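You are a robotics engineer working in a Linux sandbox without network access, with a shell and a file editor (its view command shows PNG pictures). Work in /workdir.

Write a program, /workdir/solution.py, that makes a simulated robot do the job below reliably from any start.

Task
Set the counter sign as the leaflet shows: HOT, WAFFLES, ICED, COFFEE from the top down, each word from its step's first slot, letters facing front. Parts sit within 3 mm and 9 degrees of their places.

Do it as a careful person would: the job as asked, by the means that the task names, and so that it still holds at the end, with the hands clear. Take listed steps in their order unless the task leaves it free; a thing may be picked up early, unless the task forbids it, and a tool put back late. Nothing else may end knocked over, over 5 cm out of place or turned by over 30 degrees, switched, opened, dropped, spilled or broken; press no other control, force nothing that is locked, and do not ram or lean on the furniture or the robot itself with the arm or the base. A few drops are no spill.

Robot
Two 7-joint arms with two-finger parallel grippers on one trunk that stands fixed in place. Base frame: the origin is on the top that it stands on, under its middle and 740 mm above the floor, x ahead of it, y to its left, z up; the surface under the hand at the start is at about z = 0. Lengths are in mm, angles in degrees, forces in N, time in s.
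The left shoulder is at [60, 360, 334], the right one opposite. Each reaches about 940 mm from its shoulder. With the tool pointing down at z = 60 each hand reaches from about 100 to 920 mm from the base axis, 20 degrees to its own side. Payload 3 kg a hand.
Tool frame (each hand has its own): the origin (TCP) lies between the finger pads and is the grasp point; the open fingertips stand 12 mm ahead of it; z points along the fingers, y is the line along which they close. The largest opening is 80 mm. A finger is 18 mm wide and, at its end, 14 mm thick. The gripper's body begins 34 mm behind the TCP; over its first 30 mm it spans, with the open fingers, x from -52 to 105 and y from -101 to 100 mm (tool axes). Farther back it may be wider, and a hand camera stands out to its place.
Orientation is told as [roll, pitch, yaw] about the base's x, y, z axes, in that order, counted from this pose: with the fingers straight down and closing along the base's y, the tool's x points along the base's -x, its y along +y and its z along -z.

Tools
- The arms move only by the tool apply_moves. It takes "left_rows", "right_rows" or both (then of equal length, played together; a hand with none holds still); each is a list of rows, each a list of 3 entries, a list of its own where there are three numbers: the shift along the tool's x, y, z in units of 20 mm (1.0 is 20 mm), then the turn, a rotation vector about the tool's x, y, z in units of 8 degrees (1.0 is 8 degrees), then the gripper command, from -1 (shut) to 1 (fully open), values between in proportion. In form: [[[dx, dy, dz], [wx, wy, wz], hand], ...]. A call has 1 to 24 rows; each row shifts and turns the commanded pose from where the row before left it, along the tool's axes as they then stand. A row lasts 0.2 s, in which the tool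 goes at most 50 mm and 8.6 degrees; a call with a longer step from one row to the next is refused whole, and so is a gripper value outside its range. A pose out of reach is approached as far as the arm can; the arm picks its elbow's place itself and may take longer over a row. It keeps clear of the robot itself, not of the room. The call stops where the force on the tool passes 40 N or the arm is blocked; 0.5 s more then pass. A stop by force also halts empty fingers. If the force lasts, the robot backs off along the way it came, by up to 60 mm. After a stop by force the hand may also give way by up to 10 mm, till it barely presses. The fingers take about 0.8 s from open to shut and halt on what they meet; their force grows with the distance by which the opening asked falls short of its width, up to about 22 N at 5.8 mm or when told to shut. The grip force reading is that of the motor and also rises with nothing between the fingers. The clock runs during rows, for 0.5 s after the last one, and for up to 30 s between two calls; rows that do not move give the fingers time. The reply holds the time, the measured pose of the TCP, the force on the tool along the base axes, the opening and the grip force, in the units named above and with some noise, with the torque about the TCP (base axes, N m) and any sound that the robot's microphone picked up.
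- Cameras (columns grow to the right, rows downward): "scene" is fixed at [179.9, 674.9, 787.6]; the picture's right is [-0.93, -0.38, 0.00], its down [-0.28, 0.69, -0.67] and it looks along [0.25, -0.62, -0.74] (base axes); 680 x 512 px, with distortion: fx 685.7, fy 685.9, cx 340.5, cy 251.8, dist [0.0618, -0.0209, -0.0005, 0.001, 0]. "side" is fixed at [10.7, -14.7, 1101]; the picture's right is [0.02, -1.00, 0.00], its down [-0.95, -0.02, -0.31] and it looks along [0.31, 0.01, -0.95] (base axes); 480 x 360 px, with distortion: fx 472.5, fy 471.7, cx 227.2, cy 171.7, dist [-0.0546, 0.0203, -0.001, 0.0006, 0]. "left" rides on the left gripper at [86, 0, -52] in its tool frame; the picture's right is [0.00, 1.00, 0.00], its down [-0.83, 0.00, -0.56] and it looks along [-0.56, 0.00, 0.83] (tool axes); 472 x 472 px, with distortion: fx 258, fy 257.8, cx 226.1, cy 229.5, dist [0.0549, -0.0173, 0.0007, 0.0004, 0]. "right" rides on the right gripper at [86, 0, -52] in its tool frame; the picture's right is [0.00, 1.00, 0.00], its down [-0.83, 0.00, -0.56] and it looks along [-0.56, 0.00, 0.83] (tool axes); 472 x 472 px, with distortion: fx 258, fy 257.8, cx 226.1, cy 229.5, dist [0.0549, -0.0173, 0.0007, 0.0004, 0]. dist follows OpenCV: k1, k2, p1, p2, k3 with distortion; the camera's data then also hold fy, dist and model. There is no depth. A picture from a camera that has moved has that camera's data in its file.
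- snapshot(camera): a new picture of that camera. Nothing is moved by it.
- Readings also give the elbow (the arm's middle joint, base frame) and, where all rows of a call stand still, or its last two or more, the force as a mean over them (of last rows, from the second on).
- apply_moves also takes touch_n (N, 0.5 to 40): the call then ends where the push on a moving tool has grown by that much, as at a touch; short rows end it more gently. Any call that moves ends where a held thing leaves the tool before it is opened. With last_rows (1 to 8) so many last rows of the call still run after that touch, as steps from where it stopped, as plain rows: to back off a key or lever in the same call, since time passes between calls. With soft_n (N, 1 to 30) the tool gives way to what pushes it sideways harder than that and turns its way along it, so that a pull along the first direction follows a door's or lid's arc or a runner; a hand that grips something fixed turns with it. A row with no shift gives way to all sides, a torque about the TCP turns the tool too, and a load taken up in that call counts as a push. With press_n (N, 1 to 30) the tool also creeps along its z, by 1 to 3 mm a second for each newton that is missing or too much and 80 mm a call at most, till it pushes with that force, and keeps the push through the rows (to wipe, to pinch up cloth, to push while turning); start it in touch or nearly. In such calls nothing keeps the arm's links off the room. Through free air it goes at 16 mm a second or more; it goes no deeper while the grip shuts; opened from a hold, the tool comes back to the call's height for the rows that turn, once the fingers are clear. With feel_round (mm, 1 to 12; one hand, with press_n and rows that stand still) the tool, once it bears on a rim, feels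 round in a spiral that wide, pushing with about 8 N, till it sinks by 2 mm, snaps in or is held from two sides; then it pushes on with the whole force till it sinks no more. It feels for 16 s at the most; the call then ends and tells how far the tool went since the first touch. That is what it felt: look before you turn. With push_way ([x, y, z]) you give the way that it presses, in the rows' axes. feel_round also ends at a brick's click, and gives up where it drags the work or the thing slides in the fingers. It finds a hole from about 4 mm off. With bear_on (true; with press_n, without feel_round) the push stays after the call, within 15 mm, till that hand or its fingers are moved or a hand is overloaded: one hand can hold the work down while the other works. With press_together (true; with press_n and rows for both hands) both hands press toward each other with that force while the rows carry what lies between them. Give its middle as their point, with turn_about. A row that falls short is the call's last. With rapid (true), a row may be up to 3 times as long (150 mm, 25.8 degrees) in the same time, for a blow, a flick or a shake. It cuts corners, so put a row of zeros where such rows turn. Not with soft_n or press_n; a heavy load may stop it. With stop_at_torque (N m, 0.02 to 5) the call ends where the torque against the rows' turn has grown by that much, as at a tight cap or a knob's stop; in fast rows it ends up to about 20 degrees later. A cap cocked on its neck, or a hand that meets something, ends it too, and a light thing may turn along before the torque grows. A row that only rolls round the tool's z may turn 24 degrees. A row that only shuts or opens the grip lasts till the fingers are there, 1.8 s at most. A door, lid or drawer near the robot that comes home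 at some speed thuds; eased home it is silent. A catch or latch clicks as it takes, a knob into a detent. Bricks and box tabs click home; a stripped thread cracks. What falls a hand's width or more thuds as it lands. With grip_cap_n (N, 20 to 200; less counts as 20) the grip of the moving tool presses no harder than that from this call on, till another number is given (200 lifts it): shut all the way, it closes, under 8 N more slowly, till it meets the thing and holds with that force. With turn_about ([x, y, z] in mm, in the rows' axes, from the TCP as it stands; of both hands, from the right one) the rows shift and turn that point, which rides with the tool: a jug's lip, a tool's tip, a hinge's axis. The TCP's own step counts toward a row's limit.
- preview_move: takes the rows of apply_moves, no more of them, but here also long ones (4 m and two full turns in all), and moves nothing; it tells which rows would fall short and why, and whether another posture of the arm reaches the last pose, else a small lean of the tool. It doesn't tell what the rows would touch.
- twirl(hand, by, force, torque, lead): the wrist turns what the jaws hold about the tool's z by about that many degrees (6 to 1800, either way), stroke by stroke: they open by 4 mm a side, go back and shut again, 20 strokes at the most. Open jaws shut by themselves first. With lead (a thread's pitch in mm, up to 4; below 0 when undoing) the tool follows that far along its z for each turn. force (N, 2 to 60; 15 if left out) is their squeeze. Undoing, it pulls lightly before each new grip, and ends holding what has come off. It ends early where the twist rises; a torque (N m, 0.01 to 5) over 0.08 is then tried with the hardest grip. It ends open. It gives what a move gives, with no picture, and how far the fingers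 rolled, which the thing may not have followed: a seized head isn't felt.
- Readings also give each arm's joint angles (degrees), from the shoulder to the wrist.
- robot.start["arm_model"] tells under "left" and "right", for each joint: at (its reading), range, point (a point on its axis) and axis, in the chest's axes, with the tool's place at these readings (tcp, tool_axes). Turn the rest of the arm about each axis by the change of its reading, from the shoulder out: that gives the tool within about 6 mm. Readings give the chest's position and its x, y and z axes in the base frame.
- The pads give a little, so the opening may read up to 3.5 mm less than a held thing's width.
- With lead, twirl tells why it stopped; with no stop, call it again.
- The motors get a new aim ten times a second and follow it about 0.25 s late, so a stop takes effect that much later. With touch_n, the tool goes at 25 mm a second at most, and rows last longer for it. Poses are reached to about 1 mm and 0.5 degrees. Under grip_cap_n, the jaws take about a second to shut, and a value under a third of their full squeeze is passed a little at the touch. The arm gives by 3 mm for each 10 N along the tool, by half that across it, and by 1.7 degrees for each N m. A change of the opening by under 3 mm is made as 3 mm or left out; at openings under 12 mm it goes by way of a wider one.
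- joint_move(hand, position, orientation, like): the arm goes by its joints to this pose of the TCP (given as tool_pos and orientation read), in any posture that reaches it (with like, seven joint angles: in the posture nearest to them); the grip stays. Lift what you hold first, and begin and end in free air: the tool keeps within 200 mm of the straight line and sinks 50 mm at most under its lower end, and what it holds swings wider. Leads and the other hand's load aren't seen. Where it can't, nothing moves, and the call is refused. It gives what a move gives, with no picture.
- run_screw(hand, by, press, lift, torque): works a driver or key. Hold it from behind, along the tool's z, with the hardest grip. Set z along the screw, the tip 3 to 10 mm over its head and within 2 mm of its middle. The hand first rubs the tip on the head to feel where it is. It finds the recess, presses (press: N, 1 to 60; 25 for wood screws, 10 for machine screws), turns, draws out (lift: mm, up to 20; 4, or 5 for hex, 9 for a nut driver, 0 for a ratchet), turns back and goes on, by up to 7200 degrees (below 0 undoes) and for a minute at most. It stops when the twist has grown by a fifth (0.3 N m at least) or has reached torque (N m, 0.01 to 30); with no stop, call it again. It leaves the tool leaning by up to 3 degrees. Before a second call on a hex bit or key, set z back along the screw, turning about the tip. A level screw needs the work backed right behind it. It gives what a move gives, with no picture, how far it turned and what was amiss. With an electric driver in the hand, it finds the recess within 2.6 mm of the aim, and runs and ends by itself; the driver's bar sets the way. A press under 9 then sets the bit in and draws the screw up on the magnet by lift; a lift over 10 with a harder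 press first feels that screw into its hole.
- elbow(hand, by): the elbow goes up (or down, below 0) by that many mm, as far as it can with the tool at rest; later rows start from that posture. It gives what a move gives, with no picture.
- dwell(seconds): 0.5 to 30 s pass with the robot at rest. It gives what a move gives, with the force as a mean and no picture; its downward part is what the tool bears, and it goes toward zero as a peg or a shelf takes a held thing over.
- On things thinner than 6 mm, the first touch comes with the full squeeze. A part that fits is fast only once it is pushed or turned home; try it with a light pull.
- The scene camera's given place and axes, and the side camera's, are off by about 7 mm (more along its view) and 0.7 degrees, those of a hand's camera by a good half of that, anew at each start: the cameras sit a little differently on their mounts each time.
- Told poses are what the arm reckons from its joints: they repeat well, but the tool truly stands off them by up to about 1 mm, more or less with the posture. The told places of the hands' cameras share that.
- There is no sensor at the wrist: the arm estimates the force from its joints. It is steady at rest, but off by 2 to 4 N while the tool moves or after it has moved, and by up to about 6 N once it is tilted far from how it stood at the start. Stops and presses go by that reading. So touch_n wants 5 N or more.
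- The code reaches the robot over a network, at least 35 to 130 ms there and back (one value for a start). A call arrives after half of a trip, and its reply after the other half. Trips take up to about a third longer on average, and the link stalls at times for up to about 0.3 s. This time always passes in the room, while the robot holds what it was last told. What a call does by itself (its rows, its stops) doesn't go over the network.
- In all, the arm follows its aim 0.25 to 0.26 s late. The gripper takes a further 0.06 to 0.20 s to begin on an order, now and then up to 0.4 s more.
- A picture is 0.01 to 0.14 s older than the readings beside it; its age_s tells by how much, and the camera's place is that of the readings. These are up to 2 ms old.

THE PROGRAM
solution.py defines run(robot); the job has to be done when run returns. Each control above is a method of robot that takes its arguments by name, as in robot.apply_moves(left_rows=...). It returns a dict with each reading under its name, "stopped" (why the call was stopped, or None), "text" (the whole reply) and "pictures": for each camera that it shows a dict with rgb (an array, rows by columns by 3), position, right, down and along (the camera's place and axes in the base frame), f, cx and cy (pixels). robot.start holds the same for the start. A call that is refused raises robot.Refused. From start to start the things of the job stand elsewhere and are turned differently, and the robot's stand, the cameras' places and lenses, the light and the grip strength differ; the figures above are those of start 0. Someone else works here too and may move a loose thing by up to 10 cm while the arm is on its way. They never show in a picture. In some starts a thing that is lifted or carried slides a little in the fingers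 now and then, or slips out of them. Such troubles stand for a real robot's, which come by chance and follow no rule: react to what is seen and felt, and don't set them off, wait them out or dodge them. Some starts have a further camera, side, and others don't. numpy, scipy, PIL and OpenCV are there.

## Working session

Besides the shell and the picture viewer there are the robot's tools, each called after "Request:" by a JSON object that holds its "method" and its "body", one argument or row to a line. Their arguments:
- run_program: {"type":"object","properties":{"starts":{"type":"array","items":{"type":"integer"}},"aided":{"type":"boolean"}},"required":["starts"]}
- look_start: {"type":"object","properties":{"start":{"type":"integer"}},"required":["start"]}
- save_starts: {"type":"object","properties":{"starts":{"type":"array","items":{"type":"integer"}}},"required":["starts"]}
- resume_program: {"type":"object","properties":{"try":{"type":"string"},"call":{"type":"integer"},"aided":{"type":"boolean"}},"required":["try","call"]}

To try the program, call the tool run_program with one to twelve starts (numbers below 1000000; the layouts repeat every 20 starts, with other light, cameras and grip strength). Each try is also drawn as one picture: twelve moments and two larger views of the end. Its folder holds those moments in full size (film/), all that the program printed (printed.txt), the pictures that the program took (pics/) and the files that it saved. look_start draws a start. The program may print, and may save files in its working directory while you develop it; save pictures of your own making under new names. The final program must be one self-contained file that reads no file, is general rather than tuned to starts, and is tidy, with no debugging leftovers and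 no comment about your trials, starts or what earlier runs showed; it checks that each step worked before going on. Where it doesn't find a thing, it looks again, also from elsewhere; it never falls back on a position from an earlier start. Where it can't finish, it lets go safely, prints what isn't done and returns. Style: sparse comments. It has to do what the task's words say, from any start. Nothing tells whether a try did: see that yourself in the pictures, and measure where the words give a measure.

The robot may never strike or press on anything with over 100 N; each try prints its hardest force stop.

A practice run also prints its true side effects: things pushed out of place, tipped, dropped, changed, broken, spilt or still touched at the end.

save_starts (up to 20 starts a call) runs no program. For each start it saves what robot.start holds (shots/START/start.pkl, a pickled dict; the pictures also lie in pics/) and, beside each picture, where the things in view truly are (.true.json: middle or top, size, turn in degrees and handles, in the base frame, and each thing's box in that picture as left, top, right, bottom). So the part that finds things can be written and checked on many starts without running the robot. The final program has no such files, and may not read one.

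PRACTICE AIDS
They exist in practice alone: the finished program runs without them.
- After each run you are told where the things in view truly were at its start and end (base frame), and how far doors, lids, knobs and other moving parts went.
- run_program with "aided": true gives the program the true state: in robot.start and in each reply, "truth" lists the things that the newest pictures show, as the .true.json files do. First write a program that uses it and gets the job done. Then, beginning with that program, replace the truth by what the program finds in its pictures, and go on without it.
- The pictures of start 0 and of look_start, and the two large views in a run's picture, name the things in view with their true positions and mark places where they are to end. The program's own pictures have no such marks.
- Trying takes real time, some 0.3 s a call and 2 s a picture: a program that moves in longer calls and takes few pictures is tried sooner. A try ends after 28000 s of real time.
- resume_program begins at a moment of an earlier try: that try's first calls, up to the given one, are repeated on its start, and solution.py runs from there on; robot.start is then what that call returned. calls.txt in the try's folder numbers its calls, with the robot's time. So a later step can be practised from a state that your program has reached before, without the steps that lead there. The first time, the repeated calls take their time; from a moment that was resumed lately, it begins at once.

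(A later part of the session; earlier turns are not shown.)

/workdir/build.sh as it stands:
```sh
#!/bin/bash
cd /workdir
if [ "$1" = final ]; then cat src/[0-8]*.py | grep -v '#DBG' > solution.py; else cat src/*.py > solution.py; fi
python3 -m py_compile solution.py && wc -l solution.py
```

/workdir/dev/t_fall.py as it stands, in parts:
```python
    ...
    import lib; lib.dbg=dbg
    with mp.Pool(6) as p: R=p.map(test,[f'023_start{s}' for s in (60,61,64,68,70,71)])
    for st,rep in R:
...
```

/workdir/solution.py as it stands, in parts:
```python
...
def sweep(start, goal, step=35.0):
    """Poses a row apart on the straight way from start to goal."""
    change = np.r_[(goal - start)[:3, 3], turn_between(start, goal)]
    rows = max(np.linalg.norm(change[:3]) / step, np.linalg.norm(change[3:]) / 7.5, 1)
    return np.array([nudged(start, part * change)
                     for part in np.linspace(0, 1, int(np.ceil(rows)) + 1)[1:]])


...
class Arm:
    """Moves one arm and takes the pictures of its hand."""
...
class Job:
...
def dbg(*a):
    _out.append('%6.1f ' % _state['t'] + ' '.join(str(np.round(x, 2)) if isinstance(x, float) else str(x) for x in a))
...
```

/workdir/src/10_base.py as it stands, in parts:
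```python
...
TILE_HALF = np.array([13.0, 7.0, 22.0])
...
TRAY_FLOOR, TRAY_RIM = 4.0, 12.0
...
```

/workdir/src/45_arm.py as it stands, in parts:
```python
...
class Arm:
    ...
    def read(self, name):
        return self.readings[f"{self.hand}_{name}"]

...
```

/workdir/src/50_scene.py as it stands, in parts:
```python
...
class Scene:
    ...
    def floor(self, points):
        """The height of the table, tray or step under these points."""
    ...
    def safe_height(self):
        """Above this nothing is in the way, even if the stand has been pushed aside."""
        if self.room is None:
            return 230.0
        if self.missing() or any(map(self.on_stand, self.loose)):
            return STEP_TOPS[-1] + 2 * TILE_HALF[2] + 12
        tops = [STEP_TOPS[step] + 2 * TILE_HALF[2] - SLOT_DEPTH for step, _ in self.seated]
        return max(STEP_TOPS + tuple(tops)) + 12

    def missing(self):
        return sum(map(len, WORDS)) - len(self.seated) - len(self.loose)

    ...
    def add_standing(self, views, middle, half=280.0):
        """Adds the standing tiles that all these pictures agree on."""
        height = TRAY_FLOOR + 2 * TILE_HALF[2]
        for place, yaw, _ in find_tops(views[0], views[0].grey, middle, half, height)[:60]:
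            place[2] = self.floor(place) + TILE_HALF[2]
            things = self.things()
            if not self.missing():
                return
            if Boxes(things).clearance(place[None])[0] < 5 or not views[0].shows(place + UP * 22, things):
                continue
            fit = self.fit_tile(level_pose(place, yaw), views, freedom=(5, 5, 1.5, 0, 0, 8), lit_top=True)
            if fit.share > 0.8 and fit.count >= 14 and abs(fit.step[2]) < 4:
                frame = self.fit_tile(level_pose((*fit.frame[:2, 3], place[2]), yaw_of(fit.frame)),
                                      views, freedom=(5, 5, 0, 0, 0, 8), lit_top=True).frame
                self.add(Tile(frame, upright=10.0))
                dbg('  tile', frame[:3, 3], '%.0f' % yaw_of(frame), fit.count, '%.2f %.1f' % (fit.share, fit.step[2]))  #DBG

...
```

```bash
cd /workdir; python3 - <<'E'
import re
p='src/50_scene.py'; s=open(p).read()
s=s.replace("if self.missing() or any(map(self.on_stand, self.loose)):","if self.lost or any(map(self.on_stand, self.loose)):")
s=s.replace("place[2] = self.floor(place) + TILE_HALF[2]\n","place[2] = min(self.floor(place), TRAY_FLOOR) + TILE_HALF[2]\n")
open(p,'w').write(s)
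E
./build.sh; cd dev; sed -i 's/mp.Pool(6)/mp.Pool(2)/' t_fall.py; (time python3 t_fall.py) 2>&1 | tail -40 | cut -c1-220
```

```text
1933 solution.py
60 [18, 19, 20] [ 468. -252.] 10.6s rough [489.0, -253.0, 15.0] d1.0 tilt 90/81
60 [33, 34, 35] [332.  65.] 11.5s MISS [265.0, 96.0, 29.0] t34
60 [38, 39, 40] [ 468. -373.] 5.3s rough [489.0, -253.0, 15.0] d1.1 tilt 90/81
60 [43, 44, 45] [369. 190.] 10.6s MISS [265.0, 96.0, 29.0] t34; rough [405.0, 172.0, 11.0] d1.0 tilt 83/90
60 [53, 54, 55] [386. -49.] 12.0s MISS [265.0, 96.0, 29.0] t34
64 [23, 24, 25] [355. 310.] 11.7s rough [447.0, 285.0, 14.0] d2.5 tilt 79/86; rough [503.0, 281.0, 15.0] d3.1 tilt 90/81
64 [38, 39, 40] [ 265. -279.] 6.4s extra [ 332. -215.   13.]
64 [51, 52, 53] [ 461. -153.] 12.4s rough [478.0, -107.0, 16.0] d2.4 tilt 90/82; extra [ 332. -214.   12.]
68 [27, 28, 29] [436.   8.] 11.9s MISS [300.0, -90.0, 33.0] t90
68 [37, 38, 39] [353. -56.] 10.3s MISS [436.0, 7.0, 150.0] t0
68 [42, 43, 44] [329. 135.] 10.6s MISS [326.0, 216.0, 26.0] t180
70 [28, 29, 30] [355. 149.] 13.2s rough [325.0, 163.0, 11.0] d3.8 tilt 87/90
70 [33] [434.  33.] 2.8s MISS [268.0, 177.0, 26.0] t0; MISS [319.0, 122.0, 11.0] t90; MISS [434.0, 33.0, 150.0] t0; MISS [325.0, 163.0, 11.0] t90; extra [335. 158.  22.]; extra [278. 172.  32.]
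70 [36, 37, 38] [ 268. -253.] 11.5s rough [244.0, -253.0, 14.0] d1.8 tilt 90/81
70 [48, 49, 50] [ 441. -123.] 11.7s MISS [432.0, 23.0, 150.0] t0; MISS [441.0, -124.0, 150.0] t0
70 [53, 54, 55] [421. 193.] 9.8s rough [319.0, 122.0, 11.0] d1.7 tilt 83/90; MISS [432.0, 23.0, 150.0] t0; MISS [423.0, 49.0, 150.0] t0
71 [27] [450.  24.] 4.1s MISS [448.0, 22.0, 150.0] t0
71 [30, 31, 32] [323. -32.] 12.3s MISS [448.0, 22.0, 150.0] t0
71 [47] [431. -44.] 3.3s MISS [342.0, -122.0, 82.0] t0; MISS [448.0, 22.0, 150.0] t0; MISS [431.0, -44.0, 150.0] t0; extra [ 314. -125.   74.]
Counter({'ok': 71, 'miss': 19, 'rough': 9, 'extra': 5})

real	3m54.760s
user	7m26.816s
sys	0m8.881s
```

```bash
cd /workdir; cat > exp/e23.py <<'E'

_f = {'n': 0, 'armed': None, 'rng': None, 'at': None}
_pick, _play, _swing = Job.pick, Arm.play, Arm.swing
def pick(self, tile, grip):
    _pick(self, tile, grip)
    if _f['rng'] is None:
        _f['rng'] = np.random.default_rng(int(self.scene.stand[0, 3] * 100))
        _f['at'] = set(_f['rng'].choice(20, 4, replace=False).tolist())
    _f['armed'] = _f['rng'].choice(['lift', 'swing']) if _f['n'] in _f['at'] else None
    _f['n'] += 1
def drop(self, poses):
    k = int(_f['rng'].integers(0, max(len(poses) - 1, 1)))
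    _f['armed'] = None
    rows = list(poses) + [poses[-1]] * 3
    if k: _play(self, rows[:k])
    dbg('DROP', self.held.letter, self.aim[:3, 3])
    self.opening = 26
    _play(self, rows[k:k + 3])
    self.opening = 0
    return _play(self, rows[k + 3:] + [poses[-1]] * 3)
def play(self, poses, **options):
    if self.held and _f['armed'] == 'lift' and not options:
        return drop(self, poses)
    return _play(self, poses, **options)
def swing(self, way, angles):
    if self.held and _f['armed'] == 'swing':
        drop(self, np.concatenate([sweep(a, b) for a, b in zip([self.aim, *way], way)]))
    return _swing(self, way, angles)
Job.pick, Arm.play, Arm.swing = pick, play, swing
E
cat src/*.py exp/e23.py > solution.py; python3 -m py_compile solution.py
```

```text
(no output)
```

Request:
{"method": "run_program", "body": {
  "starts": [80,81,83,85],
  "aided": true
}}

```text
start 80: the program ran to its end; ended at 1184 s after 751 calls; force stops 0; side effects: none; picture: runs/024_start80/film.png
truly, at the start (base frame, mm): sign stand middle [312.0, -40.0, 64.0], turned -87.0 degrees; letter c tile middle [253.0, 190.0, 26.0], turned -94.0 degrees; letter o tile middle [268.0, -313.0, 26.0], turned -90.0 degrees; letter f tile middle [362.0, 333.0, 26.0], turned -94.0 degrees; letter f tile middle [260.0, 309.0, 26.0], turned -94.0 degrees; letter e tile middle [456.0, 237.0, 26.0], turned -94.0 degrees; letter e tile middle [368.0, -403.0, 26.0], turned -90.0 degrees; letter i tile middle [268.0, -373.0, 26.0], turned -90.0 degrees; letter c tile middle [368.0, -223.0, 26.0], turned -90.0 degrees; letter e tile middle [468.0, -313.0, 26.0], turned -90.0 degrees; letter d tile middle [452.0, 177.0, 26.0], turned -94.0 degrees; letter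 w tile middle [397.0, 227.0, 26.0], turned 19.0 degrees; letter a tile middle [268.0, -253.0, 26.0], turned -90.0 degrees; letter f tile middle [468.0, -253.0, 26.0], turned -90.0 degrees; letter f tile middle [468.0, -373.0, 26.0], turned -90.0 degrees; letter l tile middle [351.0, 153.0, 26.0], turned -94.0 degrees
truly, at the end (base frame, mm): sign stand middle [314.0, -39.0, 64.0], turned -88.0 degrees; letter c tile middle [288.0, 22.0, 72.0], turned -88.0 degrees; letter o tile middle [242.0, 20.0, 38.0], turned -87.0 degrees; letter f tile middle [336.0, -8.0, 106.0], turned -88.0 degrees; letter f tile middle [337.0, -38.0, 106.0], turned -88.0 degrees; letter e tile middle [248.0, -104.0, 38.0], turned -88.0 degrees; letter e tile middle [246.0, -72.0, 38.0], turned -88.0 degrees; letter i tile middle [287.0, 53.0, 72.0], turned -88.0 degrees; letter c tile middle [241.0, 51.0, 38.0], turned -87.0 degrees; letter e tile middle [290.0, -8.0, 72.0], turned -88.0 degrees; letter d tile middle [291.0, -39.0, 72.0], turned -88.0 degrees; letter w tile middle [334.0, 54.0, 106.0], turned -88.0 degrees; letter a tile middle [334.0, 24.0, 106.0], turned -88.0 degrees; letter f tile middle [245.0, -41.0, 38.0], turned -88.0 degrees; letter f tile middle [244.0, -11.0, 38.0], turned -88.0 degrees; letter l tile middle [338.0, -69.0, 106.0], turned -88.0 degrees
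1183.8 END seated 20 calls 748 real 592 cpu 104 sounds 1 troubles 6 feel 0

start 81: the program ran to its end; ended at 1164 s after 758 calls; force stops 0; side effects: none; picture: runs/024_start81/film.png
truly, at the start (base frame, mm): sign stand middle [368.0, 62.0, 64.0], turned -90.0 degrees; letter c tile middle [266.0, 290.0, 26.0], turned -84.0 degrees; letter o tile middle [252.0, -237.0, 26.0], turned -88.0 degrees; letter f tile middle [350.0, 450.0, 26.0], turned -84.0 degrees; letter f tile middle [253.0, 410.0, 26.0], turned -84.0 degrees; letter e tile middle [458.0, 371.0, 26.0], turned -84.0 degrees; letter e tile middle [355.0, -324.0, 26.0], turned -88.0 degrees; letter i tile middle [254.0, -297.0, 26.0], turned -88.0 degrees; letter c tile middle [349.0, -144.0, 26.0], turned -88.0 degrees; letter e tile middle [452.0, -231.0, 26.0], turned -88.0 degrees; letter d tile middle [464.0, 311.0, 26.0], turned -84.0 degrees; letter w tile middle [314.0, 331.0, 26.0], turned 85.0 degrees; letter a tile middle [250.0, -177.0, 26.0], turned -88.0 degrees; letter f tile middle [450.0, -171.0, 26.0], turned -88.0 degrees; letter f tile middle [454.0, -291.0, 26.0], turned -88.0 degrees; letter l tile middle [368.0, 271.0, 26.0], turned -84.0 degrees
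truly, at the end (base frame, mm): sign stand middle [370.0, 63.0, 64.0], turned -90.0 degrees; letter c tile middle [348.0, 125.0, 72.0], turned -90.0 degrees; letter o tile middle [439.0, 124.0, 140.0], turned -90.0 degrees; letter f tile middle [394.0, 93.0, 106.0], turned -90.0 degrees; letter f tile middle [531.0, 180.0, 7.0], turned 0.0 degrees; letter e tile middle [301.0, 1.0, 38.0], turned -91.0 degrees; letter e tile middle [393.0, 0.0, 106.0], turned -90.0 degrees; letter i tile middle [348.0, 155.0, 72.0], turned -90.0 degrees; letter c tile middle [301.0, 156.0, 38.0], turned -91.0 degrees; letter e tile middle [347.0, 94.0, 72.0], turned -90.0 degrees; letter d tile middle [347.0, 62.0, 72.0], turned -90.0 degrees; letter w tile middle [393.0, 155.0, 106.0], turned -90.0 degrees; letter a tile middle [394.0, 124.0, 106.0], turned -91.0 degrees; letter f tile middle [301.0, 63.0, 38.0], turned -90.0 degrees; letter f tile middle [301.0, 95.0, 38.0], turned -90.0 degrees; letter l tile middle [393.0, 31.0, 106.0], turned -91.0 degrees
Not done: WAFFLES lacks F.
1164.3 END seated 19 calls 757 real 592 cpu 104 sounds 3 troubles 5 feel 0

start 83: the program ran to its end; ended at 1209 s after 798 calls; force stops 0; side effects: none; picture: runs/024_start83/film.png
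truly, at the start (base frame, mm): sign stand middle [366.0, -43.0, 64.0], turned -89.0 degrees; letter c tile middle [277.0, 193.0, 26.0], turned -91.0 degrees; letter o tile middle [247.0, -317.0, 26.0], turned -92.0 degrees; letter f tile middle [379.0, 341.0, 26.0], turned -91.0 degrees; letter f tile middle [279.0, 313.0, 26.0], turned -91.0 degrees; letter e tile middle [478.0, 250.0, 26.0], turned -91.0 degrees; letter e tile middle [344.0, -410.0, 26.0], turned -92.0 degrees; letter i tile middle [245.0, -377.0, 26.0], turned -92.0 degrees; letter c tile middle [350.0, -231.0, 26.0], turned -92.0 degrees; letter e tile middle [447.0, -324.0, 26.0], turned -92.0 degrees; letter d tile middle [477.0, 190.0, 26.0], turned -91.0 degrees; letter w tile middle [414.0, 280.0, 26.0], turned -132.0 degrees; letter a tile middle [249.0, -257.0, 26.0], turned -92.0 degrees; letter f tile middle [449.0, -264.0, 26.0], turned -92.0 degrees; letter f tile middle [445.0, -384.0, 26.0], turned -92.0 degrees; letter l tile middle [377.0, 161.0, 26.0], turned -91.0 degrees
truly, at the end (base frame, mm): sign stand middle [368.0, -42.0, 64.0], turned -89.0 degrees; letter c tile middle [343.0, 20.0, 72.0], turned -89.0 degrees; letter o tile middle [435.0, 21.0, 140.0], turned -89.0 degrees; letter f tile middle [298.0, -12.0, 38.0], turned -89.0 degrees; letter f tile middle [390.0, -11.0, 106.0], turned -89.0 degrees; letter e tile middle [344.0, -11.0, 72.0], turned -89.0 degrees; letter e tile middle [391.0, -103.0, 106.0], turned -90.0 degrees; letter i tile middle [343.0, 50.0, 72.0], turned -89.0 degrees; letter c tile middle [297.0, 50.0, 38.0], turned -89.0 degrees; letter e tile middle [299.0, -105.0, 38.0], turned -89.0 degrees; letter d tile middle [345.0, -42.0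, 72.0], turned -89.0 degrees; letter w tile middle [389.0, 51.0, 106.0], turned -89.0 degrees; letter a tile middle [390.0, 20.0, 106.0], turned -89.0 degrees; letter f tile middle [390.0, -42.0, 106.0], turned -89.0 degrees; letter f tile middle [298.0, -42.0, 38.0], turned -89.0 degrees; letter l tile middle [391.0, -73.0, 106.0], turned -90.0 degrees
1209.3 END seated 20 calls 798 real 611 cpu 103 sounds 2 troubles 4 feel 0

start 85: the program ran to its end; ended at 1329 s after 855 calls; force stops 0; side effects: none; picture: runs/024_start85/film.png
truly, at the start (base frame, mm): sign stand middle [321.0, -86.0, 64.0], turned -92.0 degrees; letter c tile middle [286.0, 127.0, 26.0], turned -88.0 degrees; letter o tile middle [268.0, -363.0, 26.0], turned -90.0 degrees; letter f tile middle [381.0, 280.0, 26.0], turned -88.0 degrees; letter f tile middle [282.0, 246.0, 26.0], turned -88.0 degrees; letter e tile middle [484.0, 193.0, 26.0], turned -88.0 degrees; letter e tile middle [368.0, -453.0, 26.0], turned -90.0 degrees; letter i tile middle [268.0, -423.0, 26.0], turned -90.0 degrees; letter c tile middle [368.0, -273.0, 26.0], turned -90.0 degrees; letter e tile middle [468.0, -363.0, 26.0], turned -90.0 degrees; letter d tile middle [486.0, 133.0, 26.0], turned -88.0 degrees; letter w tile middle [337.0, 129.0, 26.0], turned 86.0 degrees; letter a tile middle [268.0, -303.0, 26.0], turned -90.0 degrees; letter f tile middle [429.0, -372.0, 26.0], turned -99.0 degrees; letter f tile middle [468.0, -423.0, 26.0], turned -90.0 degrees; letter l tile middle [387.0, 100.0, 26.0], turned -88.0 degrees
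truly, at the end (base frame, mm): sign stand middle [323.0, -86.0, 64.0], turned -93.0 degrees; letter c tile middle [303.0, -23.0, 72.0], turned -93.0 degrees; letter o tile middle [395.0, -26.0, 140.0], turned -92.0 degrees; letter f tile middle [256.0, -51.0, 38.0], turned -93.0 degrees; letter f tile middle [348.0, -55.0, 106.0], turned -92.0 degrees; letter e tile middle [253.0, -113.0, 38.0], turned -93.0 degrees; letter e tile middle [596.0, 271.0, 13.0], turned 148.0 degrees; letter i tile middle [305.0, 8.0, 72.0], turned -93.0 degrees; letter c tile middle [259.0, 11.0, 38.0], turned -92.0 degrees; letter e tile middle [301.0, -54.0, 72.0], turned -93.0 degrees; letter d tile middle [301.0, -84.0, 72.0], turned -93.0 degrees; letter w tile middle [350.0, 6.0, 106.0], turned -93.0 degrees; letter a tile middle [349.0, -24.0, 106.0], turned -92.0 degrees; letter f tile middle [254.0, -82.0, 38.0], turned -93.0 degrees; letter f tile middle [346.0, -86.0, 106.0], turned -92.0 degrees; letter l tile middle [345.0, -118.0, 106.0], turned -93.0 degrees
Not done: WAFFLES lacks E.
1328.7 END seated 19 calls 853 real 674 cpu 130 sounds 2 troubles 4 feel 0
```

```bash
cd /workdir; for s in 80 81 83 85; do echo == $s; ./lg 024_start$s 'DROP|TROUBLE|STOP|LOST|SEARCH|SOUND|FEEL|EXC|END|fallen|named.*margin.*XX' 150; done
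```

```text
== 80
  99.4 DROP C [ 368.32 -222.69  121.35]
 102.7   LOST C [ 368.52 -222.03   96.01]
 104.0 TROUBLE a tile has slipped out
 104.8 SEARCH [ 368.52 -222.03   96.01] 280
 112.6   fallen [ 367.43 -222.78   25.82] [0. 0. 1.] False 30 1.00 17.5
 249.5 DROP F [ 468.52 -252.67   91.17]
 253.0   LOST F [ 468.52 -252.52   96.5 ]
 254.2 TROUBLE a tile has slipped out
 255.1 SEARCH [ 468.52 -252.52   96.5 ] 280
 267.1   fallen [ 468.6  -252.86   26.45] [0. 0. 1.] False 30 1.00 16.6
 627.9 DROP F [362.56 334.2  103.46]
 632.1   LOST F [362.52 334.26  95.97]
 633.3 TROUBLE a tile has slipped out
 634.2 SEARCH [362.52 334.26  95.97] 280
 650.2   fallen [362.21 323.84  17.62] [1.   0.06 0.07] True 45 0.92 24.9
 683.8 DROP F [398.48 257.6  196.48]
 685.0   SOUND heard: thud
 691.8   LOST F [386.68 279.42 188.97]
 693.1 TROUBLE a tile has slipped out
 694.3 SEARCH [386.68 279.42 188.97] 280
 708.0   fallen [298.28 275.29  11.46] [-0.01  1.   -0.05] True 53 1.00 30.9
 738.2   LOST T [257.14 249.23  26.  ]
 738.2   LOST F [260.84 309.12  26.  ]
 738.2 TROUBLE something has been moved
 741.2 SEARCH [257.14 249.23  26.  ] 280
 757.0   fallen [263.47 309.47  26.07] [0. 0. 1.] False 36 1.00 18.1
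 757.0   fallen [259.24 249.63  26.02] [0. 0. 1.] False 30 1.00 17.7
 783.8   LOST H [314.84 226.57  26.  ]
 783.8 TROUBLE something has been moved
 786.9 SEARCH [314.84 226.57  26.  ] 280
 801.2   fallen [314.76 224.27  26.36] [0. 0. 1.] False 43 0.93 20.7
 840.9   STOP rows stopped in row 5 (left hand): the force on the tool changed by as much as was asked; the commanded p
 840.9   put [-1.16  0.05  2.12] [1.0, 0.7, 0.9] STOPPED
1183.8 END seated 20 calls 748 real 592 cpu 104
== 81
 224.4 DROP E [ 389.23 -239.07  192.26]
 225.6   SOUND heard: thud
 229.2   LOST E [ 381.2  -184.32  168.05]
 230.8 TROUBLE a tile has slipped out
 231.5 SEARCH [ 381.2  -184.32  168.05] 280
 238.8   fallen [ 390.95 -228.75   24.93] [0. 0. 1.] False 38 1.00 19.5
 268.4 DROP E [ 391.46 -228.45   50.09]
 272.4   LOST E [ 391.26 -228.66   95.38]
 273.5 TROUBLE a tile has slipped out
 274.3 SEARCH [ 391.26 -228.66   95.38] 280
 281.9   fallen [ 390.38 -229.85   25.88] [0. 0. 1.] False 47 0.94 22.6
 387.2 DROP I [ 277.46 -296.81  190.48]
 388.9   SOUND heard: thud
 392.4   LOST I [ 272.61 -296.62  166.23]
 393.5 TROUBLE a tile has slipped out
 394.3 SEARCH [ 272.61 -296.62  166.23] 280
 411.6   fallen [ 278.34 -296.96   26.21] [0. 0. 1.] False 30 1.00 17.6
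 641.1 DROP F [262.13 399.83 189.12]
 642.8   SOUND heard: thud
 646.4   LOST F [281.14 362.52 166.27]
 647.8 TROUBLE a tile has slipped out
 648.5 SEARCH [281.14 362.52 166.27] 280
 656.1   fallen [220.55 384.11  19.01] [ 0.18  0.98 -0.03] True 41 0.85 20.5
 723.9   LOST F [529.94 179.92   7.  ]
 723.9 TROUBLE something has been moved
 725.3 SEARCH [529.94 179.92   7.  ] 280
 741.1   fallen [526.74 181.67   6.81] [0. 1. 0.] False 40 0.80 15.6
 782.2   STOP rows stopped in row 5 (left hand): the force on the tool changed by as much as was asked; the commanded p
 782.2   put [ 0.86 -0.31  0.61] [-0.3, 0.6, 1.7] STOPPED
 809.5   STOP rows stopped in row 5 (left hand): the force on the tool changed by as much as was asked; the commanded p
 809.5   put [ 0.19 -0.31  1.19] [0.2, -0.3, 1.4] STOPPED
 865.6   STOP rows stopped in row 5 (left hand): the force on the tool changed by as much as was asked; the commanded p
 865.6   put [ 1.24 -0.93  0.95] [0.7, 0.1, 1.4] STOPPED
 893.8   STOP rows stopped in row 5 (left hand): the force on the tool changed by as much as was asked; the commanded p
 893.8   put [0.21 0.01 0.41] [0.2, -0.2, 2.6] STOPPED
1019.9   STOP rows stopped in row 5 (left hand): the force on the tool changed by as much as was asked; the commanded p
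1019.9   put [0.67 0.71 1.01] [0.2, -0.5, 2.7] STOPPED
1164.3 END seated 19 calls 757 real 592 cpu 104
== 83
 111.4   LOST H [329.44 220.02  26.  ]
 121.6 SEARCH [329.44 220.02  26.  ] 280
 138.7   fallen [329.47 219.9   25.65] [0. 0. 1.] False 30 1.00 16.9
 236.4 DROP F [ 445.2  -383.2    51.14]
 240.2   LOST F [ 445.35 -383.45   96.24]
 241.4 TROUBLE a tile has slipped out
 242.2 SEARCH [ 445.35 -383.45   96.24] 280
 249.0   fallen [ 444.22 -384.02   26.28] [0. 0. 1.] False 32 0.97 15.6
 372.6   STOP rows stopped in row 5 (right hand): the force on the tool changed by as much as was asked; the commanded 
 372.6   put [ 0.48 -0.08  0.8 ] [1.1, 0.9, 1.4] STOPPED
 583.3 DROP F [ 449.3  -263.44  111.28]
 586.6   LOST F [ 449.7  -263.28   96.  ]
 587.8 TROUBLE a tile has slipped out
 588.6 SEARCH [ 449.7  -263.28   96.  ] 280
 595.6   fallen [ 447.84 -215.66   16.53] [0. 1. 0.] False 46 0.84 23.5
 632.9   STOP rows stopped in row 5 (right hand): the force on the tool changed by as much as was asked; the commanded 
 632.9   put [0.06 0.02 2.49] [0.1, 2.3, 0.1] STOPPED
 650.8   STOP rows stopped in row 4 (right hand): the force on the tool changed by as much as was asked; the commanded 
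 654.7 DROP None [ 394.1  -276.7   153.24]
 656.4   SOUND heard: thud
 658.4   LOST None [ 393.9  -264.26   94.25]
 659.6 TROUBLE a tile has slipped out
 660.4 SEARCH [ 393.9  -264.26   94.25] 280
 674.7   fallen [ 395.04 -262.74   12.19] [0. 1. 0.] False 44 0.79 22.8
 734.3   LOST E [ 344.35 -410.48   26.  ]
 734.3 SEARCH [ 344.35 -410.48   26.  ] 280
 741.8   LOST O [ 247.26 -317.25   26.  ]
 743.5   LOST F [ 309.16 -263.99   26.  ]
 745.5   fallen [ 351.36 -410.44   26.34] [0. 0. 1.] False 34 0.97 16.7
 745.5   fallen [ 254.03 -316.79   26.74] [0. 0. 1.] False 39 0.81 18.5
 745.5   fallen [ 307.41 -262.4    25.09] [-0.05 -0.05  1.  ] True 48 0.81 17.8
 787.9 DROP F [307.94 279.02 195.18]
 789.1   SOUND heard: thud
 792.4   LOST F [324.94 237.57 170.56]
 793.5 TROUBLE a tile has slipped out
 793.5 SEARCH [324.94 237.57 170.56] 280
 808.6   fallen [315.09 265.35  25.73] [0. 0. 1.] False 35 1.00 18.3
 887.9   STOP rows stopped in row 5 (right hand): the force on the tool changed by as much as was asked; the commanded 
 887.9   put [-0.27 -0.01  3.68] [2.1, 2.5, 1.1] STOPPED
1003.9   STOP rows stopped in row 5 (right hand): the force on the tool changed by as much as was asked; the commanded 
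1003.9   put [ 0.22 -0.42  0.61] [0.8, 2.5, 2.3] STOPPED
1209.3 END seated 20 calls 798 real 611 cpu 103
== 85
 343.8   STOP rows stopped in row 5 (right hand): the force on the tool changed by as much as was asked; the commanded 
 343.8   put [ 0.59 -0.26  0.12] [1.8, -0.1, 1.1] STOPPED
 367.3 DROP I [ 308.4  -356.31  121.43]
 370.4   LOST I [ 308.66 -355.94   96.09]
 371.5 TROUBLE a tile has slipped out
 372.3 SEARCH [ 308.66 -355.94   96.09] 280
 390.3   fallen [ 308.4  -354.11   26.31] [0. 0. 1.] False 30 1.00 17.3
 485.3 DROP E [ 368.2 -453.   191. ]
 486.4   SOUND heard: thud
 490.5   LOST E [ 383.2  -352.97  167.14]
 491.7 TROUBLE a tile has slipped out
 492.4 SEARCH [ 383.2  -352.97  167.14] 280
 500.0   fallen [ 330.62 -440.69   12.51] [ 0.    1.   -0.09] True 48 0.86 26.9
 540.9   STOP rows stopped in row 5 (right hand): the force on the tool changed by as much as was asked; the commanded 
 540.9   put [ 0.34 -0.03  1.51] [-0.5, 0.9, 0.6] STOPPED
 576.8   STOP rows stopped in row 5 (right hand): the force on the tool changed by as much as was asked; the commanded 
 576.8   put [-0.75  0.11  4.56] [-0.3, 0.2, 2.5] STOPPED
 576.8   LOST None [427.26 256.87  30.57]
 579.2 SEARCH [427.26 256.87  30.57] 280
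 597.7   fallen [426.04 256.39  23.81] [0. 0. 1.] False 24 0.80 13.1
 645.9   LOST E [597.76 273.13  12.75]
 648.1 SEARCH [597.76 273.13  12.75] 280
 657.4   fallen [596.58 270.25  12.76] [1. 0. 0.] False 40 0.87 19.4
 680.5 DROP E [596.76 282.52  63.46]
 684.6   LOST E [596.49 269.69 113.07]
 685.8 TROUBLE a tile has slipped out
 685.8 SEARCH [596.49 269.69 113.07] 280
 695.2   fallen [595.34 270.72  12.57] [1. 0. 0.] False 39 0.85 18.6
 735.1   STOP rows stopped in row 5 (right hand): the force on the tool changed by as much as was asked; the commanded 
 735.1   put [ 0.25 -0.12  0.18] [-0.2, 1.2, 1.8] STOPPED
 865.6 DROP A [ 267.92 -301.91  150.98]
 866.8   SOUND heard: thud
 868.7   LOST A [ 267.82 -302.46   96.22]
 869.9 TROUBLE a tile has slipped out
 870.8 SEARCH [ 267.82 -302.46   96.22] 280
 886.6   fallen [ 189.29 -303.7     7.68] [0. 1. 0.] False 41 0.79 21.0
 940.2   STOP rows stopped in row 5 (left hand): the force on the tool changed by as much as was asked; the commanded p
 940.2   put [0.25 0.09 3.3 ] [1.1, 0.3, 0.8] STOPPED
1116.3   STOP rows stopped in row 5 (right hand): the force on the tool changed by as much as was asked; the commanded 
1116.3   put [ 0.46 -0.27  0.21] [0.2, -1.1, 1.0] STOPPED
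1328.7 END seated 19 calls 853 real 674 cpu 130
```

View /workdir/runs/024_start85/film.png

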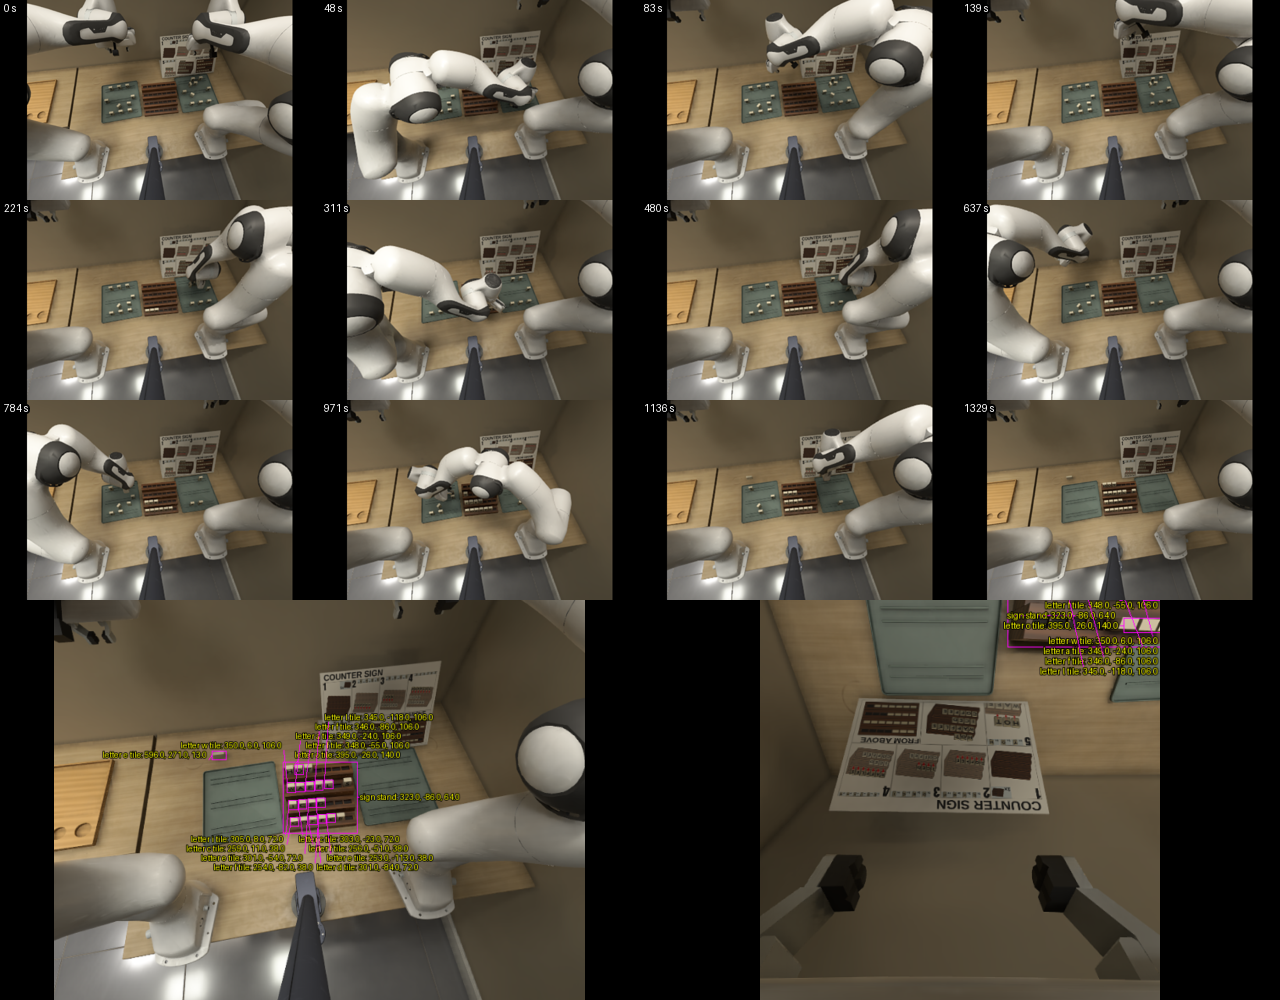

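```bash
cd /workdir; ./lg 024_start81 'MOVE|DROP|LOST|TROUBLE|fallen|named|read|put|gap [0-9. ]*\[|refit|in hand' 190 | awk '$1>640' | head -90
```

```text
 641.1 DROP F [262.13 399.83 189.12]
 646.4   LOST F [281.14 362.52 166.27]
 647.8 TROUBLE a tile has slipped out
 656.1   fallen [220.55 384.11  19.01] [ 0.18  0.98 -0.03] True 41 0.85 20.5
 666.6 read [220.55 384.11  19.01] [250.3 343.6 212.3] -0.18
 666.6   named F [220.55 384.11  19.01] -35 margin 34
 666.6 MOVE F [220.55 384.11  19.01] -35 ('right', (-0.0), (-1.0), (-0.0), 180, -20, 0) [530.   180.18   7.  ]
 681.8   refit [ 1.21  0.02 -0.75 -2.04  1.72 -2.72] 23 0.92
 686.8   refit [ 0.9  -0.79 -0.93 -2.62  3.81  2.87] 5 1.00
 690.5   gap 43.0 [ 0.59 -1.71  0.48]
 696.1   in hand [-0.37 -0.07 -0.5 ] [-0.61  4.12 -0.81] 16 0.84 43.0
 704.7   put [-0.06 -0.25  1.53] [-1.2, -0.1, 5.9] None
 707.2 MOVE F [529.94 179.92   7.  ] -0 ('left', (-0.0), (-1.0), (-0.0), 270, -26, np.int64(-1)) [411.   282.18  26.  ]
 723.9   LOST F [529.94 179.92   7.  ]
 723.9 TROUBLE something has been moved
 741.1   fallen [526.74 181.67   6.81] [0. 1. 0.] False 40 0.80 15.6
 741.1 MOVE F [526.74 181.67   6.81] 1 ('left', (-0.0), (-1.0), (-0.0), 180, 0, 0) [530.   180.18   7.  ]
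 762.3   refit [ 0.06 -1.88  0.17  0.    0.   -0.11] 14 0.78
 767.6   refit [ 0.25  0.32  0.7   0.    0.   -1.14] 11 0.61
 771.3   gap 43.0 [-0.25  0.67 -0.11]
 774.2   in hand [ 0.12 -0.04 -0.26] [-1.41 -1.96 -0.63] 17 0.89 43.0
 782.2   put [ 0.86 -0.31  0.61] [-0.3, 0.6, 1.7] STOPPED
 784.3 MOVE F [530.86 179.87   7.  ] -0 ('left', (-0.0), (-1.0), (-0.0), 180, 0, 0) [530.   180.18   7.  ]
 789.6   refit [-0.52  0.44  0.13  0.    0.   -0.05] 14 0.78
 794.9   refit [ 1.07 -1.25  1.27  0.    0.    0.4 ] 11 0.61
 798.6   gap 43.0 [ 0.59 -0.3  -0.46]
 801.5   in hand [-0.03  0.01 -0.38] [-1.26 -1.01 -0.87] 17 0.89 43.0
 809.5   put [ 0.19 -0.31  1.19] [0.2, -0.3, 1.4] STOPPED
 811.6 MOVE F [530.19 179.87   7.  ] -0 ('left', (-0.0), (-1.0), (-0.0), 180, 0, 0) [530.   180.18   7.  ]
 817.6   refit [-1.12 -0.83  0.14  0.    0.   -0.23] 14 0.78
 822.8   refit [ 1.08  0.15  0.92  0.    0.   -0.97] 13 0.72
 826.6   gap 43.0 [ 0.25 -0.14 -0.08]
 829.5   in hand [-0.4  -0.11 -0.48] [-1.63 -2.23 -0.76] 16 0.84 43.0
 837.3   put [ 0.15 -0.76  1.07] [-0.4, 0.3, 5.1] None
 839.5 MOVE F [530.15 179.42   7.  ] -0 ('left', (-0.0), (-1.0), (-0.0), 180, 0, 0) [530.   180.18   7.  ]
 845.4   refit [-0.92 -0.51  0.1   0.    0.    0.19] 14 0.78
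 850.7   refit [0.34 0.22 0.54 0.   0.   0.  ] 10 0.56
 854.6   gap 43.0 [-0.26  0.14  0.27]
 857.6   in hand [ 0.49 -0.21 -0.25] [-1.65 -1.92 -0.65] 17 0.89 43.0
 865.6   put [ 1.24 -0.93  0.95] [0.7, 0.1, 1.4] STOPPED
 867.9 MOVE F [349.54 450.51  26.  ] -83 ('left', (0.0), (0.0), (1.0), 0, 20, 0) [394.   435.18  26.  ]
 875.3   refit [-0.7  -1.25  0.15  0.    0.   -0.14] 10 1.00
 879.2   refit [-0.03  0.37  0.18  0.    0.    0.13] 13 1.00
 882.6   gap 13.5 [-0.2  -0.29  0.81]
 885.8   in hand [ 0.24  0.74 -0.03] [ 1.47 -0.19  0.23] 12 1.00 13.5
 893.8   put [0.21 0.01 0.41] [0.2, -0.2, 2.6] STOPPED
 895.9 MOVE F [394.21 435.18  26.  ] -90 ('left', (0.0), (0.0), (1.0), 0, 0.0, 0.0) (2, 2)
 900.4   refit [-0.37  0.48  0.14  0.    0.    0.48] 10 1.00
 904.2   refit [-0.07 -0.83 -0.02  0.    0.   -1.37] 13 0.93
 907.5   gap 13.8 [-0.17  0.43 -0.12]
 912.7   in hand [-0.63  0.36  0.06] [ 0.35  0.79 -0.11] 13 1.00 13.8
 915.0   in hand [-0.35 -0.07  0.11] [ 0.11  0.41 -0.19] 9 1.00 13.8
 920.0 MOVE L [368.83 271.2   26.  ] -84 ('left', (0.0), (0.0), (1.0), 0, 0.0, 0.0) (2, 4)
 923.1   refit [-0.55 -0.58  0.13  0.    0.   -0.49] 9 0.90
 927.0   refit [ 0.29 -0.92 -0.09  0.    0.    0.53] 13 0.87
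 930.4   gap 13.5 [0.24 0.31 0.66]
 934.8   in hand [-0.53  0.63 -0.06] [0.33 0.85 0.35] 13 1.00 13.5
 937.9   in hand [-0.12 -0.09  0.09] [-0.13 -0.05 -0.03] 14 1.00 13.5
 942.9 MOVE E [ 355.13 -323.18   26.  ] -89 ('left', (0.0), (0.0), (1.0), 0, 0.0, 0.0) (2, 5)
 947.9   refit [-0.19 -1.12  0.1   0.    0.    0.52] 10 1.00
 951.8   refit [-0.1   1.06  0.39  0.    0.   -0.53] 13 1.00
 955.0   gap 13.8 [-0.25 -0.04  0.31]
 960.4   in hand [ 0.3   0.38 -0.15] [0.71 0.73 0.18] 12 0.92 13.8
 962.7   in hand [-0.04  0.22 -0.06] [-0.01  0.34  0.42] 10 1.00 13.8
 967.7 MOVE S [452.17 431.24  26.  ] -84 ('left', (0.0), (0.0), (1.0), 0, 0.0, 0.0) (2, 6)
 974.2   refit [-0.65 -0.8   0.18  0.    0.    0.53] 10 1.00
 978.1   refit [ 0.11 -0.38  0.32  0.    0.   -0.51] 12 0.92
 981.4   gap 13.5 [ 0.22 -0.36 -0.3 ]
 987.3   in hand [-0.59  0.3  -0.18] [0.57 1.02 0.17] 13 1.00 13.5
 990.4   in hand [0.15 0.58 0.01] [ 0.86 -0.08  1.39] 9 0.90 13.5
 995.4 MOVE H [295.49 391.03  26.  ] -16 ('left', (0.0), (0.0), (1.0), 0, 20, 0) [292.   384.18  26.  ]
1002.0   refit [-0.62 -0.9   0.14  0.    0.    0.36] 10 1.00
1006.0   refit [-0.21 -0.04  0.52  0.    0.    0.06] 11 1.00
1009.2   gap 13.8 [-0.21  0.16 -0.32]
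1012.2   in hand [-0.45  0.47  0.34] [ 0.57 -0.29 -0.02] 12 1.00 13.8
1019.9   put [0.67 0.71 1.01] [0.2, -0.5, 2.7] STOPPED
1022.2 MOVE H [292.67 384.89  26.  ] -0 ('right', (0.0), (0.0), (1.0), 180, 0.0, 0.0) (3, 0)
1035.7   refit [ 1.16 -0.13 -0.1   0.    0.   -0.11] 10 1.00
1039.6   refit [ 0.01 -0.17 -0.11  0.    0.   -0.37] 10 1.00
1043.0   gap 13.8 [-0.34  0.1  -0.19]
1048.4   in hand [-0.06  0.41 -0.31] [ 0.87  0.07 -0.3 ] 10 0.91 13.8
1050.2   in hand [-0.09  0.15 -0.06] [ 0.92  0.03 -1.28] 10 0.91 13.8
1055.2 MOVE O [ 252.68 -236.43   26.  ] -88 ('left', (0.0), (0.0), (1.0), 0, 0.0, 0.0) (3, 1)
1066.8   refit [-0.5  -0.05  0.13  0.    0.    0.06] 10 1.00
1072.0   refit [-0.06 -0.72  0.35  0.    0.   -0.32] 13 1.00
1075.6   gap 13.8 [0.23 0.77 0.21]
1082.2   in hand [-0.53  0.63  0.15] [0.81 0.48 0.51] 13 1.00 13.5
1084.5   in hand [-0.42  0.17  0.2 ] [-0.32  0.28  1.09] 9 0.90 13.5
1089.4 MOVE T [259.92 349.9   26.  ] -84 ('right', (0.0), (0.0), (1.0), 90, 20, 0) [292.   384.18  26.  ]
1100.7   refit [-0.35 -1.26  0.03  0.    0.    0.02] 10 1.00
```

```bash
cd /workdir; ./lg 024_start85 'MOVE|DROP|LOST|TROUBLE|fallen|named|read|put|gap [0-9. ]*\[|refit|in hand' 190 | awk '$1>484 && $1<760' | head -90
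```

```text
 485.3 DROP E [ 368.2 -453.   191. ]
 490.5   LOST E [ 383.2  -352.97  167.14]
 491.7 TROUBLE a tile has slipped out
 500.0   fallen [ 330.62 -440.69   12.51] [ 0.    1.   -0.09] True 48 0.86 26.9
 510.8 read [ 330.62 -440.69   12.51] [ 427.9 -437.   162.4] -59.93
 510.8 MOVE None [ 330.62 -440.69   12.51] 96 ('right', (0.0), (1.0), (0.0), 270, 20, 0) [190.  52.   7.]
 517.0   refit [-0.35 -0.42  2.19  0.11 -9.25  2.  ] 16 1.00
 522.2   refit [-0.06  0.02 -2.16  0.47  2.58  0.24] 18 0.90
 525.7   gap 25.0 [0.19 0.42 0.4 ]
 532.8   in hand [ 0.03 -0.14  0.  ] [1.08 0.26 0.05] 13 1.00 25.0
 540.9   put [ 0.34 -0.03  1.51] [-0.5, 0.9, 0.6] STOPPED
 543.0 MOVE None [190.34  51.97   7.  ] 178 ('right', (0.0), (1.0), (0.0), 90, -30, np.int64(-1)) [428. 256.  26.]
 552.3   refit [-0.66 -0.89  0.07  0.    0.    0.14] 15 0.83
 557.7   refit [0.6  6.22 0.6  0.   0.   0.18] 11 0.85
 561.3   gap 25.0 [ 0.53 -0.21 -0.91]
 569.3   in hand [ 0.04 -0.32 -0.06] [-0.11  1.98 -0.45] 6 0.60 25.0
 576.8   put [-0.75  0.11  4.56] [-0.3, 0.2, 2.5] STOPPED
 576.8   LOST None [427.26 256.87  30.57]
 597.7   fallen [426.04 256.39  23.81] [0. 0. 1.] False 24 0.80 13.1
 605.4 read [426.04 256.39  23.81] [419.4 304.  161.9] 27.13
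 616.2 read [426.04 256.39  23.81] [473.7 306.6 162.2] 147.12
 616.2   named E [426.04 256.39  23.81] -93 margin 40
 616.2 MOVE E [426.04 256.39  23.81] -93 ('left', np.int64(-1), np.int64(0), np.int64(0), 90, 50, np.int64(1)) [598. 273.  13.]
 622.9   refit [-0.81 -4.14 -0.09  0.    0.    0.88] 7 0.58
 627.8   refit [ 0.53 -0.83  0.15  0.    0.   -0.23] 5 0.71
 631.3   gap 13.8 [-0.3   0.52  0.18]
 638.5   in hand [-0.19  0.56  0.08] [-1.09 -1.55 -0.14] 4 0.50 13.8
 645.9   put [-0.25  0.11 -0.27] [3.4, 0.5, 0.4] None
 645.9   LOST E [597.76 273.13  12.75]
 657.4   fallen [596.58 270.25  12.76] [1. 0. 0.] False 40 0.87 19.4
 657.4 MOVE E [596.58 270.25  12.76] -1 ('left', (-1.0), (-0.0), (-0.0), 90, -30, np.int64(-1)) [598. 273.  22.]
 671.1   refit [ 0.11  0.36  0.15  0.    0.   -0.12] 15 1.00
 676.0   refit [-0.03 -1.13 -0.08  0.    0.    0.06] 10 1.00
 679.5   gap 13.8 [0.17 0.   0.23]
 680.5 DROP E [596.76 282.52  63.46]
 684.6   LOST E [596.49 269.69 113.07]
 685.8 TROUBLE a tile has slipped out
 695.2   fallen [595.34 270.72  12.57] [1. 0. 0.] False 39 0.85 18.6
 703.4 read [595.34 270.72  12.57] [510.5 356.3 162. ] 58.92
 703.4 MOVE E [ 467.97 -362.96   26.  ] -90 ('right', (0.0), (0.0), (1.0), 90, 0, 0) [ 428. -356.   26.]
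 717.2   refit [-0.06 -0.32  0.17  0.    0.   -0.3 ] 18 1.00
 721.1   refit [-0.26 -0.02  0.58  0.    0.    0.31] 19 0.95
 724.3   gap 25.0 [ 0.1   0.35 -0.44]
 727.2   in hand [ 0.    0.25 -0.57] [-0.11 -0.61 -1.26] 15 1.00 25.0
 735.1   put [ 0.25 -0.12  0.18] [-0.2, 1.2, 1.8] STOPPED
 737.4 MOVE E [ 428.25 -356.12   26.  ] -92 ('right', (0.0), (0.0), (1.0), 180, 0.0, 0.0) (1, 2)
 744.4   refit [ 0.06  0.38 -0.03  0.    0.    0.09] 10 1.00
 748.3   refit [-0.09 -0.46  0.2   0.    0.    0.07] 11 0.79
 751.7   gap 13.8 [-0.21  0.18 -0.27]
 756.7   in hand [-0.45  0.32 -0.04] [-0.07  0.14  0.49] 11 1.00 13.8
```

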